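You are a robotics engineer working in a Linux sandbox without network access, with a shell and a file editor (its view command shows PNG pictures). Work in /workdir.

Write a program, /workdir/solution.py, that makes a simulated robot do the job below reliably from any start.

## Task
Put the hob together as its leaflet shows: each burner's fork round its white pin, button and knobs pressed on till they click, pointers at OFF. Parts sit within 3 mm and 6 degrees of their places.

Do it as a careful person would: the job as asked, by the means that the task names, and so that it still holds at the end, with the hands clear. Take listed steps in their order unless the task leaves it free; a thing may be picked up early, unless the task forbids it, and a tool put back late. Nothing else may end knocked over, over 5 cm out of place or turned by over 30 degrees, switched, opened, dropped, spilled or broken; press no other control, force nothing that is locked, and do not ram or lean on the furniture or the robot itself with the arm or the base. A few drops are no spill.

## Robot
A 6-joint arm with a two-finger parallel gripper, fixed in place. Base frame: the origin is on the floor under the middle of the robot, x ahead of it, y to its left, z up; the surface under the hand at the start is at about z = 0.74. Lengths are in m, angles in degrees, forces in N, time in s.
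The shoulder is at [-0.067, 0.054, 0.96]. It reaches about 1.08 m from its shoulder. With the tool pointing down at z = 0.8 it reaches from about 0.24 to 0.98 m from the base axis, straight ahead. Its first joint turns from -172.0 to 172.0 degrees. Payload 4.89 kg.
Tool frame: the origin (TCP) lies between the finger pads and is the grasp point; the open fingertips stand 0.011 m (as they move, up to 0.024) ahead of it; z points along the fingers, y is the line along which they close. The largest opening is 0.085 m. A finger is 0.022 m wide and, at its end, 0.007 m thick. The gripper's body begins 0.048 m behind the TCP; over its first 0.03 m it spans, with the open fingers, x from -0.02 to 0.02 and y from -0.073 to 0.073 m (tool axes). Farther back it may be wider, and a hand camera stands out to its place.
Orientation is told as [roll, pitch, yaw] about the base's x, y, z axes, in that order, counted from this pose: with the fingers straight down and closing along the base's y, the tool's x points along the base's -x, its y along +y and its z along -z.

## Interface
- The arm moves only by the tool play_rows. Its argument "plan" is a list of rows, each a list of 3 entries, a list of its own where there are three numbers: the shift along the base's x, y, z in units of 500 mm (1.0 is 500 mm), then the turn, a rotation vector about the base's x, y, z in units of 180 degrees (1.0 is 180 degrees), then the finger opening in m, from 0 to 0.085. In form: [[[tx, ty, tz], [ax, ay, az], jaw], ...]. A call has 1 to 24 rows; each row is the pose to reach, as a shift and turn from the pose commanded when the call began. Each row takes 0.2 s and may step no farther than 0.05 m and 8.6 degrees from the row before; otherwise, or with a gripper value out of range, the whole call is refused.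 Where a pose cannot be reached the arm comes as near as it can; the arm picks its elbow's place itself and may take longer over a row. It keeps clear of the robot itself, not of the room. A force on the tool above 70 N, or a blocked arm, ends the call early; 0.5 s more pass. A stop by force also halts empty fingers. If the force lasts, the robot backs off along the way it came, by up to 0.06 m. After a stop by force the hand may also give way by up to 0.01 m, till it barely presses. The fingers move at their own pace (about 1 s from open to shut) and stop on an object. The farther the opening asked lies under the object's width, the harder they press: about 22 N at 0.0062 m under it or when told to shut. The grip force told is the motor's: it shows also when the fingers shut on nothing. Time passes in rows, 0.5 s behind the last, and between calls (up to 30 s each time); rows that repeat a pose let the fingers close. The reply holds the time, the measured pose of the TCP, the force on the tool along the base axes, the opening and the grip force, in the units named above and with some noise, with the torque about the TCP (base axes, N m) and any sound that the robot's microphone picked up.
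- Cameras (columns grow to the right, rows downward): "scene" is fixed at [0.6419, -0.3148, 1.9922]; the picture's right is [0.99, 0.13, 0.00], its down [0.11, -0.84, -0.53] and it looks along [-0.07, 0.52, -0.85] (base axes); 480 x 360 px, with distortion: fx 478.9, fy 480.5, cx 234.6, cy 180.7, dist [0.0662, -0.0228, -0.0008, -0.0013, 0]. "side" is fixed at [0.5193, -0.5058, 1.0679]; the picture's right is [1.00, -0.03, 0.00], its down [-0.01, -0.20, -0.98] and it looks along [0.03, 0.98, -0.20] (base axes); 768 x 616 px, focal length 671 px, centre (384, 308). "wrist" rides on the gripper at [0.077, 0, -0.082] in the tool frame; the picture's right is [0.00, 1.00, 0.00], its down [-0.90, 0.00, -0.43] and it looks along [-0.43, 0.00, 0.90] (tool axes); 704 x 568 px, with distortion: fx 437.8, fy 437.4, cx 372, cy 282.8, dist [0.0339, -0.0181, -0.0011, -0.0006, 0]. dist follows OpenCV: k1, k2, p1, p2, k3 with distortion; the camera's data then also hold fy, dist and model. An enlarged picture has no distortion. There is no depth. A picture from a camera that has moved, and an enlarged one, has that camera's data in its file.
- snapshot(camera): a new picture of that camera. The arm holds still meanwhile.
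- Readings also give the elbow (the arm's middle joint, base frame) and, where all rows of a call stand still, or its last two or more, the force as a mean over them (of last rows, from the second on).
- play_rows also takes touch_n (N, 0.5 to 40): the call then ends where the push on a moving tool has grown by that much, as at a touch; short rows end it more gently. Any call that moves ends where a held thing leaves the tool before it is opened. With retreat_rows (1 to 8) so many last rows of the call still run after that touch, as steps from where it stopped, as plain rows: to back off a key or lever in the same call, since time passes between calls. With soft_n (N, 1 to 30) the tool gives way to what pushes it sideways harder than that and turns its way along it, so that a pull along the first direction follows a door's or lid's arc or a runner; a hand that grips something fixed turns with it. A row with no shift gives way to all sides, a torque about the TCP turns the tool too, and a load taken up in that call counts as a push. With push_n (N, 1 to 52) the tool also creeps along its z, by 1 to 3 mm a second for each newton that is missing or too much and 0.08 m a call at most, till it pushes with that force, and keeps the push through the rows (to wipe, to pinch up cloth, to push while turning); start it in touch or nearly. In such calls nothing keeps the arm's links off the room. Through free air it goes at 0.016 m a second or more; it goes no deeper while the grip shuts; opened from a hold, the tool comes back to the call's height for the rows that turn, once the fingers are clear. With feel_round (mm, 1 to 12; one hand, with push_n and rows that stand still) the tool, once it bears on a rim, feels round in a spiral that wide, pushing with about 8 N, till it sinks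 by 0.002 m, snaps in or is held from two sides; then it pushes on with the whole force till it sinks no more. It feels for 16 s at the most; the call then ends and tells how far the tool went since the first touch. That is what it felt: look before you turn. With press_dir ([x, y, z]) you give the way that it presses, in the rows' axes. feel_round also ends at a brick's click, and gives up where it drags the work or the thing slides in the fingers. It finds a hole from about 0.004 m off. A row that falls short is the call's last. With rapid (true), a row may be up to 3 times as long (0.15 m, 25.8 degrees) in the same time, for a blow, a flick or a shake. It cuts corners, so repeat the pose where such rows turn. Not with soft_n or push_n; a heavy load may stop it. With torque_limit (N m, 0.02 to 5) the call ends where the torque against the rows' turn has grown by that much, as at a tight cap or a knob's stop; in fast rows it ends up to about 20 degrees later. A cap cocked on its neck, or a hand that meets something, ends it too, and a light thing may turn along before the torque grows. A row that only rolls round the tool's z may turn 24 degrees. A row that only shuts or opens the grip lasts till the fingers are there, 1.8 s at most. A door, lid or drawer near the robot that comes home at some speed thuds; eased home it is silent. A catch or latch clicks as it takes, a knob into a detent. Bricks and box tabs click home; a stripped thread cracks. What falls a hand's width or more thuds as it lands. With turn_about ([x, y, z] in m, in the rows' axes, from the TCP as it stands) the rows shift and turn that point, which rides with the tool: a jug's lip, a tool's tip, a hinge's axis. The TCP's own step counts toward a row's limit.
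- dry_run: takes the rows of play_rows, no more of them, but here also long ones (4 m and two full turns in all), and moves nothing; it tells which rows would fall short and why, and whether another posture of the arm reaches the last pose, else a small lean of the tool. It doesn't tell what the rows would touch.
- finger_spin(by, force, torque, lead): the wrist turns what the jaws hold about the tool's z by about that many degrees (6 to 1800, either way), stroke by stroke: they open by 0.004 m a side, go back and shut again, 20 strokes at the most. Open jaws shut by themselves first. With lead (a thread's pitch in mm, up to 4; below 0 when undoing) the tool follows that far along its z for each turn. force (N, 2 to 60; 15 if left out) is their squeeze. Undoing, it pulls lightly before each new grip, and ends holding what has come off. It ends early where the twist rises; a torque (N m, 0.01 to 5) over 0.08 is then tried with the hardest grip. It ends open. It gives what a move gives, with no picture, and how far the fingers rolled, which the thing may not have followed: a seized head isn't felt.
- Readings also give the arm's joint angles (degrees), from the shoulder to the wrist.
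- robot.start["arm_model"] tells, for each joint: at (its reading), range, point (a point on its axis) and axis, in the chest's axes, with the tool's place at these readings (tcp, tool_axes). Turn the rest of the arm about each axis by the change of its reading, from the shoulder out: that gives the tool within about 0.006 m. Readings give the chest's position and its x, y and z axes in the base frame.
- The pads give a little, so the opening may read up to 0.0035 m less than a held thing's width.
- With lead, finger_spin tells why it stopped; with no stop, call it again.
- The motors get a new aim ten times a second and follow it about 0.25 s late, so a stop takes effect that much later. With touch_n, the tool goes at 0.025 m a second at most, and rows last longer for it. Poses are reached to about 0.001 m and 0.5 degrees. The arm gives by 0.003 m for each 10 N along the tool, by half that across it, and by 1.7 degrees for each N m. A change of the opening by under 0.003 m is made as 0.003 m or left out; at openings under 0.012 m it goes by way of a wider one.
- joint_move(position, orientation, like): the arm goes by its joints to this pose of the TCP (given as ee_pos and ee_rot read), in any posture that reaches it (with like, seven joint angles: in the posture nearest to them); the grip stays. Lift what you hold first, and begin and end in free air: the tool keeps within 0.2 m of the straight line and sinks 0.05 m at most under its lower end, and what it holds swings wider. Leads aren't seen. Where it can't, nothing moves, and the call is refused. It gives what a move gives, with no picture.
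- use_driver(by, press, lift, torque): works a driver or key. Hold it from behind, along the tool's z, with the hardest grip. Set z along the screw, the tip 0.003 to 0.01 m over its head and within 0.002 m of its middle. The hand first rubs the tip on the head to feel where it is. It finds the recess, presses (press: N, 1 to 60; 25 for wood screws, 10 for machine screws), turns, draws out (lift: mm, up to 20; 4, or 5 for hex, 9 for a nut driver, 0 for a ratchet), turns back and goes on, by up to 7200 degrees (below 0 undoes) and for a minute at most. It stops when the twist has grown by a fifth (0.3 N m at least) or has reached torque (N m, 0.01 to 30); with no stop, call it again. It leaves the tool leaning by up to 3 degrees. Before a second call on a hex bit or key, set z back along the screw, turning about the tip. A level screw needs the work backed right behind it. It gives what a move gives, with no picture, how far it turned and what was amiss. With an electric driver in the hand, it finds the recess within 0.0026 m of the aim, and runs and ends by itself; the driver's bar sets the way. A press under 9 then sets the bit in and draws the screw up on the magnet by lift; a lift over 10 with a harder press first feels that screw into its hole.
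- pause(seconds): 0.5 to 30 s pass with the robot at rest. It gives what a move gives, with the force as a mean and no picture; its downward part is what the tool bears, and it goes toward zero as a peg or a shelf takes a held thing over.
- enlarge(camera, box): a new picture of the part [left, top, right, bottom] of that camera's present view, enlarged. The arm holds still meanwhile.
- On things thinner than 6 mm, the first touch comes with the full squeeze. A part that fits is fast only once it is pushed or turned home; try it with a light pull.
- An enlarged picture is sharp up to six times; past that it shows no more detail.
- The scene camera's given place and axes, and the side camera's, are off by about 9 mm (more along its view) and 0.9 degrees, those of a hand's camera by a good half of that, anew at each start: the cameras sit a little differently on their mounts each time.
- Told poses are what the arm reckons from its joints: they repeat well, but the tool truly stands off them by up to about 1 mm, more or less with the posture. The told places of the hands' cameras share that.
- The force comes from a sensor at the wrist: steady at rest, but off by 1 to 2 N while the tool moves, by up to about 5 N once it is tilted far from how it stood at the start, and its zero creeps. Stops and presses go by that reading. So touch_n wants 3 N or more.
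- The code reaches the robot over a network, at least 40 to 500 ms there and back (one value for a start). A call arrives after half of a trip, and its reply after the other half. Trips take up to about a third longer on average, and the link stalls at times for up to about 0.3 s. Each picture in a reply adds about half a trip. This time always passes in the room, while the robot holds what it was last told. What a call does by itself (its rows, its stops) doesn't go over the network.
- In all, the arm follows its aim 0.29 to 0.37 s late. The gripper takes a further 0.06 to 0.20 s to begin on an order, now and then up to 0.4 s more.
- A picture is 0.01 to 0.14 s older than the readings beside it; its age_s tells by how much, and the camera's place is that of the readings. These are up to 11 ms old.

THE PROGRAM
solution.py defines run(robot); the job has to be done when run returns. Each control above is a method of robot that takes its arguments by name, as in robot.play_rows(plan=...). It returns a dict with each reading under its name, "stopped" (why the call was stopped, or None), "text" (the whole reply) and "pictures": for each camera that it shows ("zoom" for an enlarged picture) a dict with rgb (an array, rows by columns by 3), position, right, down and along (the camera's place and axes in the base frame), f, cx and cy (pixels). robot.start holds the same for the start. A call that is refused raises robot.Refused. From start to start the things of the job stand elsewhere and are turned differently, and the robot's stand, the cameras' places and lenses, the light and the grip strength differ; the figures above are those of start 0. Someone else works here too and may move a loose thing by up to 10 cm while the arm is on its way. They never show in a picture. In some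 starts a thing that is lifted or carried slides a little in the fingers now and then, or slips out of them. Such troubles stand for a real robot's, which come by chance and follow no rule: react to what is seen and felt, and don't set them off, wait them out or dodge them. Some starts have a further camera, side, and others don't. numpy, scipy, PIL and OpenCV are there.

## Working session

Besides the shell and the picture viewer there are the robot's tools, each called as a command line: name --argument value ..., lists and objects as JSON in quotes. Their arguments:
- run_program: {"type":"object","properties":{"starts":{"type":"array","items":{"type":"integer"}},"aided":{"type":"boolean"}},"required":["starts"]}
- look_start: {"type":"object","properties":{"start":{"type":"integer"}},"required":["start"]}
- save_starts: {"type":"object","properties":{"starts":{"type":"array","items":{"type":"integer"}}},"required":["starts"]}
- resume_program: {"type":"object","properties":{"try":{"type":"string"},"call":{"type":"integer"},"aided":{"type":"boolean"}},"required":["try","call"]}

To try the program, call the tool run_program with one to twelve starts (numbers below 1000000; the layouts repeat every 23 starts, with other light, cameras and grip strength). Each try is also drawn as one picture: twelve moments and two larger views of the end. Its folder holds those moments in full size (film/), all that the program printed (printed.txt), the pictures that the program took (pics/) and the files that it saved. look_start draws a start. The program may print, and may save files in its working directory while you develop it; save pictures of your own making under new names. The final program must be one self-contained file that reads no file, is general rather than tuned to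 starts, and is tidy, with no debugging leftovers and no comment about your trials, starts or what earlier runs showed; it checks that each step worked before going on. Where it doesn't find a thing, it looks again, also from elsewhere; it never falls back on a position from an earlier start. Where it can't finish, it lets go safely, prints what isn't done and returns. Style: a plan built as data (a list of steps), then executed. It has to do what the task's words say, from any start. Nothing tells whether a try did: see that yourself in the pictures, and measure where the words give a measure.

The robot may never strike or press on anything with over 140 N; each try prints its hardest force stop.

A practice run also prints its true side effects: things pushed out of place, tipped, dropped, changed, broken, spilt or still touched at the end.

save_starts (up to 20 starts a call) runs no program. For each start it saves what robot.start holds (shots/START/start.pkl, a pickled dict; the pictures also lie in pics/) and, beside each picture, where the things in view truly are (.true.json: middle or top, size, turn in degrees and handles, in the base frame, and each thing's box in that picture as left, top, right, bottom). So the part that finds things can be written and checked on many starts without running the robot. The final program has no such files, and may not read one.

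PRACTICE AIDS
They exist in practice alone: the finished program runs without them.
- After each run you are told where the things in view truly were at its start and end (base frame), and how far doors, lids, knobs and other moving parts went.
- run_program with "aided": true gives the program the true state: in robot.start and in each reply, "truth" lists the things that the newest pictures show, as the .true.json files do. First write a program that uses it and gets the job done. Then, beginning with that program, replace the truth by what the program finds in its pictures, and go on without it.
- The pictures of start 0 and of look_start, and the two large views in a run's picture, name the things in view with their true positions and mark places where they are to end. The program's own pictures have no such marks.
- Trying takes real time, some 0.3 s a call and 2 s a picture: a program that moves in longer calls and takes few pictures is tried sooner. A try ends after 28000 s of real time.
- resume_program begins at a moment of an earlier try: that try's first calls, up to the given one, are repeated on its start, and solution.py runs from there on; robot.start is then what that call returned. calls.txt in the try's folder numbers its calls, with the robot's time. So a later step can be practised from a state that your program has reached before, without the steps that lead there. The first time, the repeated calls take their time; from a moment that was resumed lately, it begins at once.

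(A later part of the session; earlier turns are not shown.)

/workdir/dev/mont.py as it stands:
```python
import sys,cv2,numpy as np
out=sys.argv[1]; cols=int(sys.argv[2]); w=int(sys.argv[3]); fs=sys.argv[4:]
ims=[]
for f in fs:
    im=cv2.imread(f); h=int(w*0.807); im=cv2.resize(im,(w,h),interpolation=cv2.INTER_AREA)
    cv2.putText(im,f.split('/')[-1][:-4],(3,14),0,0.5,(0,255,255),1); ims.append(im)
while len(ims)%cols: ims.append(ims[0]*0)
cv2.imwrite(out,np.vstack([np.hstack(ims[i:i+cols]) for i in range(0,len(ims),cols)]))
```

run_program --starts '[0]' --aided true

```text
start 0: the program ran to its end; ended at 277 s after 142 calls; force stops 0; side effects: none; picture: runs/008_start0/film.png
truly, at the start (base frame, m): tabletop hob middle [0.599, 0.531, 0.783], turned -138.0 degrees; small burner base middle [0.6, 0.257, 0.751], turned 79.0 degrees; small flame ring middle [0.236, 0.802, 0.748], turned -166.0 degrees; small burner cap middle [0.333, 0.567, 0.747], turned -163.0 degrees; pan support middle [0.379, 0.901, 0.766], turned -51.0 degrees; large burner base middle [0.139, 0.661, 0.751], turned -157.0 degrees; large flame ring middle [0.819, 0.152, 0.748], turned -64.0 degrees; large burner cap middle [0.715, 0.285, 0.747], turned 25.0 degrees; pan support middle [0.853, 0.384, 0.766], turned -117.0 degrees; hob knob middle [0.37, 0.434, 0.753], turned -163.0 degrees; hob knob middle [0.449, 0.341, 0.753], turned 85.0 degrees; igniter button middle [0.423, 0.398, 0.748], turned -47.0 degrees
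truly, at the end (base frame, m): tabletop hob middle [0.599, 0.531, 0.783], turned -138.0 degrees; small burner base middle [0.613, 0.29, 0.751], turned 141.0 degrees; small flame ring middle [0.236, 0.802, 0.748], turned -166.0 degrees; small burner cap middle [0.333, 0.567, 0.747], turned -163.0 degrees; pan support middle [0.379, 0.901, 0.766], turned -51.0 degrees; large burner base middle [0.139, 0.661, 0.751], turned -157.0 degrees; large flame ring middle [0.82, 0.153, 0.748], turned -68.0 degrees; large burner cap middle [0.706, 0.292, 0.747], turned 16.0 degrees; pan support middle [0.853, 0.384, 0.766], turned -117.0 degrees; hob knob middle [0.37, 0.434, 0.753], turned -163.0 degrees; hob knob middle [0.449, 0.341, 0.753], turned 85.0 degrees; igniter button middle [0.423, 0.398, 0.748], turned -47.0 degrees
| joint angles: [12.7, 44.3, 0.0, 84.6, 128.8, 90.2, -32.2] {'mean force': [0.02, -0.38, 0.42]}
clock: 207.7 | ee_pos: [0.4482, 0.3411, 0.7777] | ee_rot: [0.2, -0.1, -5.0] | force: [0.1, -0.4, 0.4] | mean force: [0.19, -0.4, 0.42] | ft_torque: [0.05, 0.0, 0.0] | gripper_width: 0.0127 | grasp_force: 21.5 | joint angles: [26.2, 25.1, 0.0, 121.1, 146.3, 89.9, 31.2] {'mean force': [0.19, -0.4, 0.42]}
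hob knob [0.2, -0.4, 0.5] [0.2, -0.1, -0.4]
clock: 232.9 | ee_pos: [0.4483, 0.341, 0.7776] | ee_rot: [0.2, -0.2, -5.0] | force: [0.3, -0.5, 1.0] | ft_torque: [0.08, 0.04, 0.0] | gripper_width: 0.0127 | grasp_force: 22.2 | joint angles: [26.2, 25.1, 0.0, 121.2, 146.6, 89.9, 31.2] | stopped in row 5: the force on the tool changed by as much as was asked; the commanded pose now lies on the row's line, as far along as the tool got {'stopped in row 5': "the force on the tool changed by as much as was asked; the commanded pose now lies on the row's line, as far along as the tool got"}
clock: 234.8 | ee_pos: [0.4483, 0.341, 0.7775] | ee_rot: [0.2, -0.2, -5.0] | force: [0.4, -0.5, 0.3] | mean force: [0.28, -0.6, 0.37] | ft_torque: [0.07, 0.06, 0.01] | gripper_width: 0.0253 | grasp_force: 0.1 | joint angles: [26.2, 25.1, 0.0, 121.2, 146.6, 89.9, 31.2] {'mean force': [0.28, -0.6, 0.37]}
clock: 246.8 | ee_pos: [0.4233, 0.398, 0.7698] | ee_rot: [-0.1, -0.1, 44.9] | force: [0.3, -0.4, 0.8] | mean force: [0.18, -0.33, 0.62] | ft_torque: [0.08, 0.05, 0.0] | gripper_width: 0.02 | grasp_force: 22.4 | joint angles: [33.3, 28.1, 0.0, 117.6, 145.8, 90.1, -11.7] {'mean force': [0.18, -0.33, 0.62]}
igniter button [0.2, -0.3, 0.4] [0.2, -0.2, 0.2]
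clock: 272.9 | ee_pos: [0.4233, 0.3976, 0.7697] | ee_rot: [-0.2, -0.1, 45.0] | force: [-0.2, -0.4, 0.9] | ft_torque: [0.06, 0.0, 0.02] | gripper_width: 0.02 | grasp_force: 21.6 | joint angles: [33.3, 28.1, 0.0, 117.6, 145.7, 90.2, -11.7] | stopped in row 5: the force on the tool changed by as much as was asked; the commanded pose now lies on the row's line, as far along as the tool got {'stopped in row 5': "the force on the tool changed by as much as was asked; the commanded pose now lies on the row's line, as far along as the tool got"}
clock: 274.9 | ee_pos: [0.4233, 0.3976, 0.7697] | ee_rot: [-0.2, -0.1, 45.0] | force: [0.0, -0.3, 0.6] | mean force: [-0.01, -0.32, 0.56] | ft_torque: [0.05, 0.01, 0.01] | gripper_width: 0.0355 | grasp_force: 0.1 | joint angles: [33.3, 28.1, 0.0, 117.6, 145.7, 90.2, -11.7] {'mean force': [-0.01, -0.32, 0.56]}
```

```bash
cd /workdir/runs/008_start0; cut -c1-600 printed.txt | sed 's/| joint angles[^|{]*//; s/{.*//; s/| ft_torque[^|]*//; s/| mean force[^|]*//' | head -32;  python3 ../../dev/mont.py ../../pics/a.png 3 600 v_jaw*.png;  python3 ../../dev/mont.py ../../pics/b.png 4 480 v_*_s?.png
```

```text
clock: 8.8 | ee_pos: [0.5204, -0.1205, 1.0397] | ee_rot: [-0.1, -0.1, 90.0] | force: [0.2, 0.2, 0.2] | gripper_width: 0.0853 | grasp_force: 0.0 
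clock: 11.4 | ee_pos: [0.5204, -0.1205, 1.0397] | ee_rot: [-0.1, -0.1, 90.0] | force: [0.0, 0.1, 0.4] | gripper_width: 0.0605 | grasp_force: 0.2 
clock: 13.9 | ee_pos: [0.5204, -0.1205, 1.0398] | ee_rot: [-0.1, -0.1, 90.0] | force: [0.3, 0.0, 0.4] | gripper_width: 0.04 | grasp_force: 0.1 
clock: 16.5 | ee_pos: [0.5204, -0.1206, 1.0398] | ee_rot: [-0.1, -0.1, 90.0] | force: [0.1, 0.2, 0.1] | gripper_width: 0.02 | grasp_force: 0.0 
clock: 19.0 | ee_pos: [0.5204, -0.1206, 1.0397] | ee_rot: [-0.1, -0.1, 90.0] | force: [0.1, 0.2, 0.3] | gripper_width: 0.0 | grasp_force: 16.6 
[0.0, -0.3, 0.2]
clock: 27.2 | ee_pos: [0.5203, -0.1198, 1.0401] | ee_rot: [-0.2, -0.1, 0.1] | force: [0.0, -0.2, 0.1] | gripper_width: 0.0853 | grasp_force: 0.1 
clock: 37.9 | ee_pos: [0.6003, 0.2572, 0.7699] | ee_rot: [-0.1, -0.1, -10.9] | force: [-0.1, -0.3, 0.5] | gripper_width: 0.046 | grasp_force: 21.7 
small burner base [-0.1, -0.2, 0.5] [-0.4, -0.5, -0.7]
clock: 62.0 | ee_pos: [0.6004, 0.2574, 0.7825] | ee_rot: [0.2, -0.2, -10.9] | force: [0.1, -0.5, 1.2] | gripper_width: 0.0055 | grasp_force: 19.4 | heard: thud | stopped in row 6: the held thing left the tool; the commanded pose is now the measured one 
clock: 63.1 | ee_pos: [0.6005, 0.2574, 0.7825] | ee_rot: [0.2, -0.2, -10.9] | force: [0.1, -0.4, 0.8] | gripper_width: 0.0055 | grasp_force: 20.2 | stopped in row 2: the force on the tool changed by as much as was asked; the commanded pose now lies on the row's line, as far along as the tool got 
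clock: 65.5 | ee_pos: [0.6004, 0.2574, 0.7825] | ee_rot: [0.2, -0.2, -10.9] | force: [0.0, -0.2, 0.3] | gripper_width: 0.0612 | grasp_force: 0.0 
clock: 79.4 | ee_pos: [0.1387, 0.661, 0.7681] | ee_rot: [0.1, -0.2, 113.0] | force: [0.3, -0.3, 0.2] | gripper_width: 0.058 | grasp_force: 21.3 
large burner base [-0.1, -0.2, 0.4] [0.2, -0.2, -0.5]
clock: 109.8 | ee_pos: [0.1391, 0.6612, 0.768] | ee_rot: [0.2, -0.1, 113.1] | force: [0.1, 0.1, 0.5] | gripper_width: 0.058 | grasp_force: 21.7 | stopped in row 5: the force on the tool changed by as much as was asked; the commanded pose now lies on the row's line, as far along as the tool got 
clock: 111.8 | ee_pos: [0.1392, 0.6611, 0.768] | ee_rot: [0.2, -0.1, 113.1] | force: [0.1, -0.5, 0.3] | gripper_width: 0.0732 | grasp_force: 0.0 
clock: 126.9 | ee_pos: [0.8191, 0.1516, 0.765] | ee_rot: [0.3, 0.0, 45.2] | force: [0.0, -0.1, 0.3] | gripper_width: 0.056 | grasp_force: 21.6 
large flame ring [0.3, 0.0, 0.1] [0.0, 0.3, -1.2]
clock: 153.7 | ee_pos: [0.8196, 0.152, 0.7656] | ee_rot: [0.2, -0.1, 45.1] | force: [-0.1, -0.2, 0.9] | gripper_width: 0.0555 | grasp_force: 21.3 | stopped in row 5: the force on the tool changed by as much as was asked; the commanded pose now lies on the row's line, as far along as the tool got 
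clock: 155.7 | ee_pos: [0.8196, 0.152, 0.7656] | ee_rot: [0.2, -0.1, 45.1] | force: [0.1, -0.3, 0.5] | gripper_width: 0.0712 | grasp_force: 0.1 
clock: 167.4 | ee_pos: [0.7147, 0.285, 0.7636] | ee_rot: [0.1, -0.1, 45.1] | force: [0.2, -0.4, 0.0] | gripper_width: 0.058 | grasp_force: 21.5 
clock: 169.8 | ee_pos: [0.7147, 0.2856, 0.9504] | ee_rot: [0.1, -0.1, 45.1] | force: [-0.3, -0.3, 0.1] | gripper_width: 0.0147 | grasp_force: 1.0 | heard: thud | stopped in row 6: the held thing left the tool; the commanded pose is now the measured one 
large burner cap [0.1, -0.1, 0.2] [-0.1, -0.2, -0.3]
clock: 193.0 | ee_pos: [0.7153, 0.2848, 0.7775] | ee_rot: [-0.1, 0.1, 44.9] | force: [0.6, -0.5, 1.1] | gripper_width: 0.0 | grasp_force: 12.4 | stopped in row 2: the force on the tool changed by as much as was asked; the commanded pose now lies on the row's line, as far along as the tool got 
clock: 195.6 | ee_pos: [0.7155, 0.2845, 0.7765] | ee_rot: [-0.1, 0.1, 44.9] | force: [-0.2, -0.4, 0.2] | gripper_width: 0.0732 | grasp_force: 0.1 
clock: 207.7 | ee_pos: [0.4482, 0.3411, 0.7777] | ee_rot: [0.2, -0.1, -5.0] | force: [0.1, -0.4, 0.4] | gripper_width: 0.0127 | grasp_force: 21.5 
hob knob [0.2, -0.4, 0.5] [0.2, -0.1, -0.4]
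clock: 232.9 | ee_pos: [0.4483, 0.341, 0.7776] | ee_rot: [0.2, -0.2, -5.0] | force: [0.3, -0.5, 1.0] | gripper_width: 0.0127 | grasp_force: 22.2 | stopped in row 5: the force on the tool changed by as much as was asked; the commanded pose now lies on the row's line, as far along as the tool got 
clock: 234.8 | ee_pos: [0.4483, 0.341, 0.7775] | ee_rot: [0.2, -0.2, -5.0] | force: [0.4, -0.5, 0.3] | gripper_width: 0.0253 | grasp_force: 0.1 
clock: 246.8 | ee_pos: [0.4233, 0.398, 0.7698] | ee_rot: [-0.1, -0.1, 44.9] | force: [0.3, -0.4, 0.8] | gripper_width: 0.02 | grasp_force: 22.4 
igniter button [0.2, -0.3, 0.4] [0.2, -0.2, 0.2]
clock: 272.9 | ee_pos: [0.4233, 0.3976, 0.7697] | ee_rot: [-0.2, -0.1, 45.0] | force: [-0.2, -0.4, 0.9] | gripper_width: 0.02 | grasp_force: 21.6 | stopped in row 5: the force on the tool changed by as much as was asked; the commanded pose now lies on the row's line, as far along as the tool got 
```

View /workdir/pics/a.png

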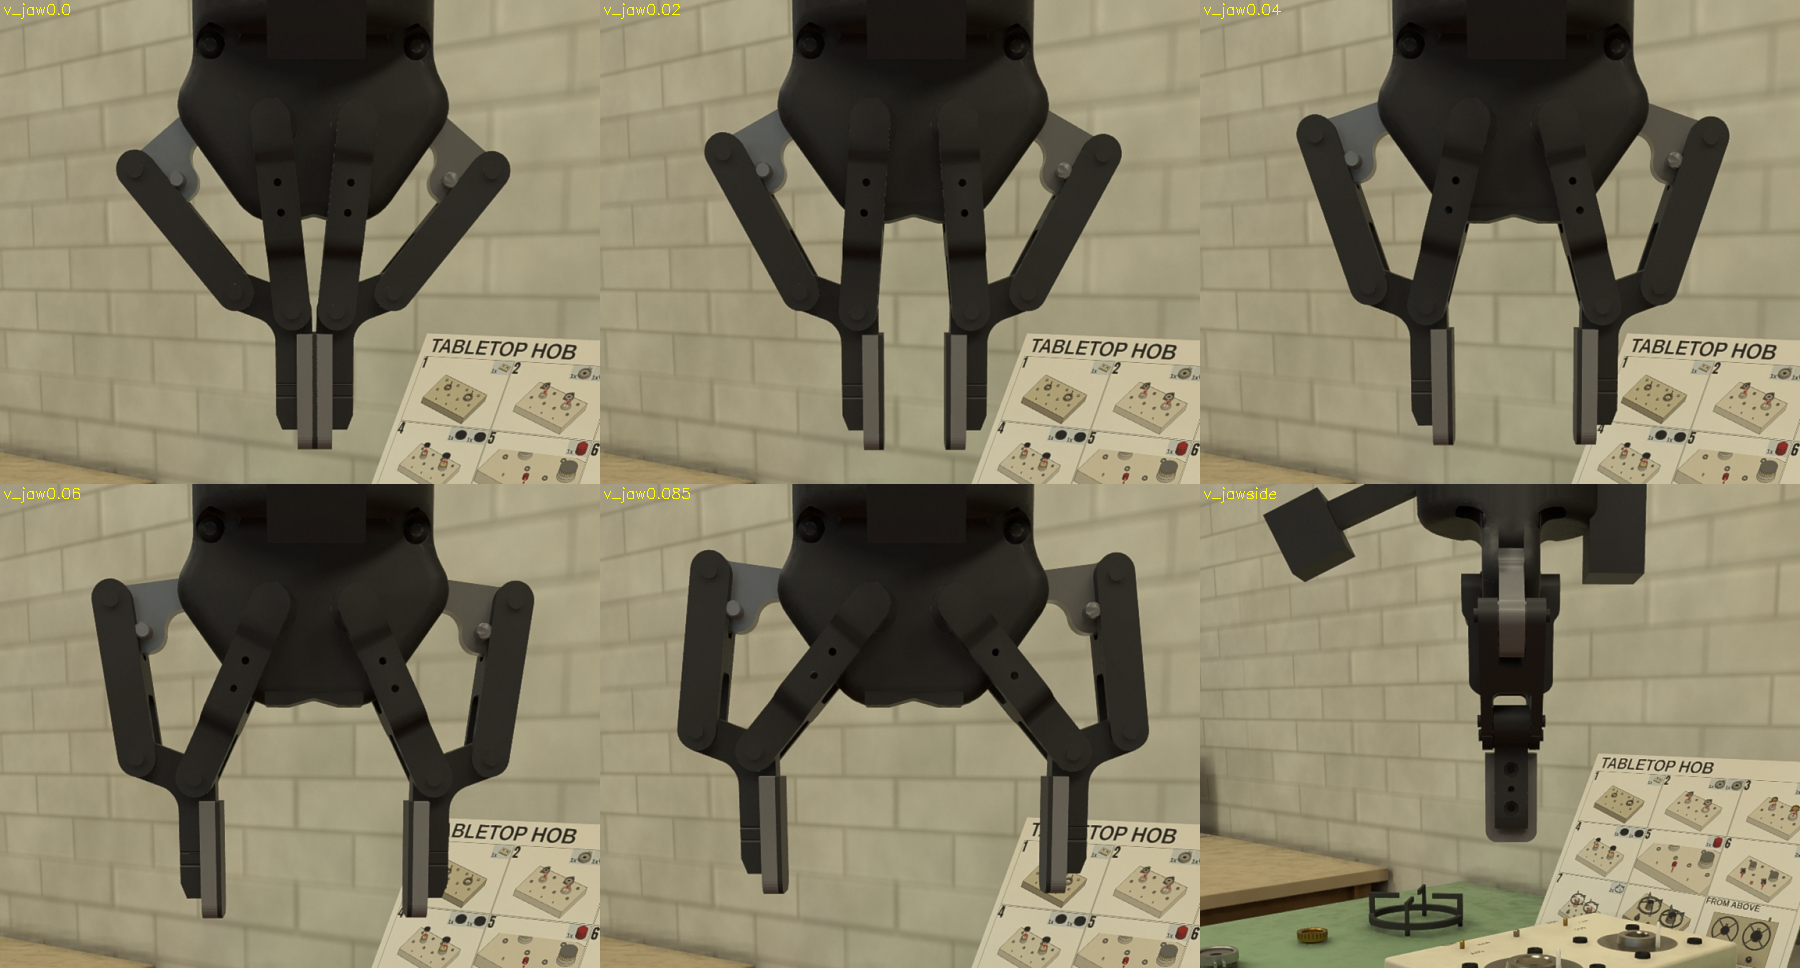

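View /workdir/pics/b.png

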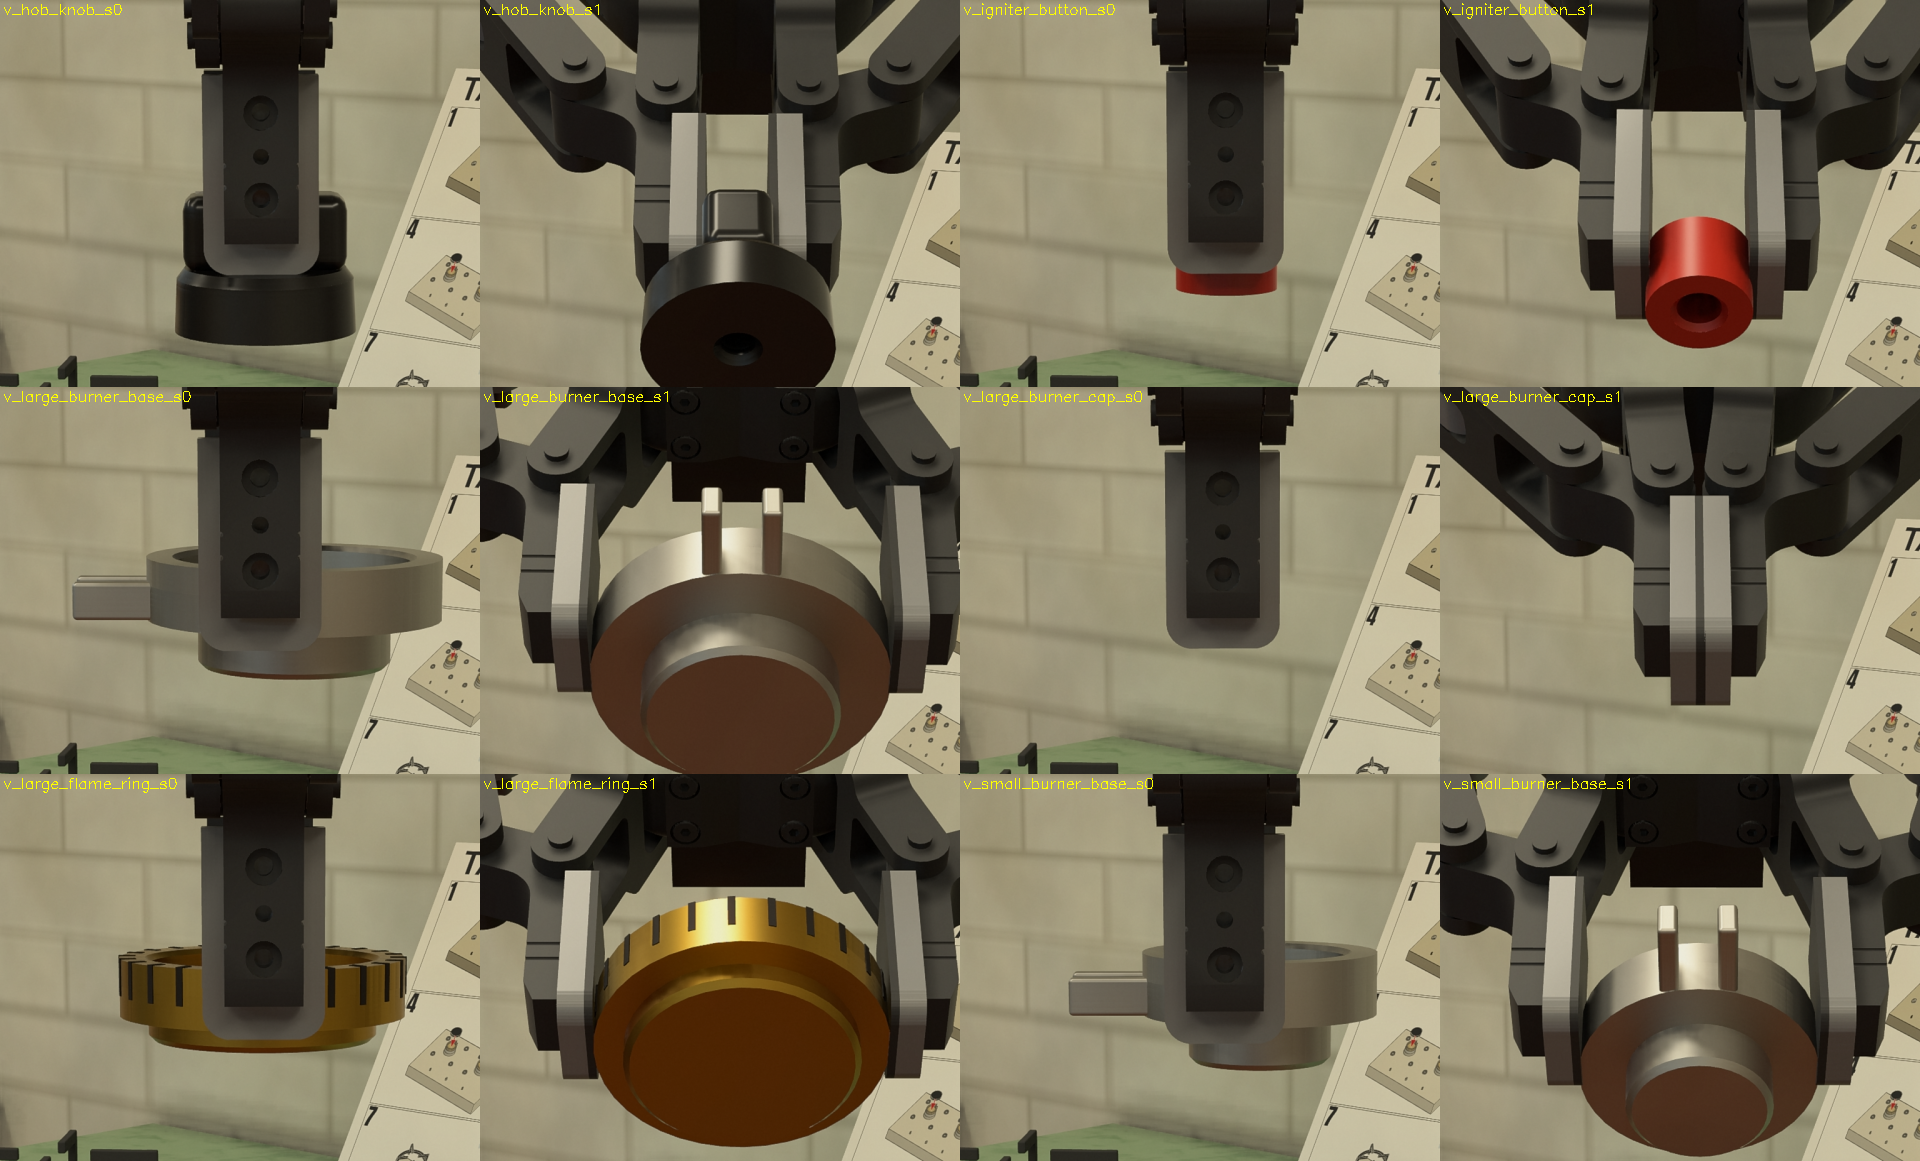

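```bash
cd /workdir/runs/006_start3; python3 ../../dev/mont.py ../../pics/a.png 3 600 v_pan_support?.png v_bL0.png v_knobL0.png v_btn0.png; cd ../008_start0; python3 ../../dev/mont.py ../../pics/b.png 4 450 v_*_grip.png v_hob_knob_pre.png v_large_burner_cap_pre.png
```

```text
(no output)
```

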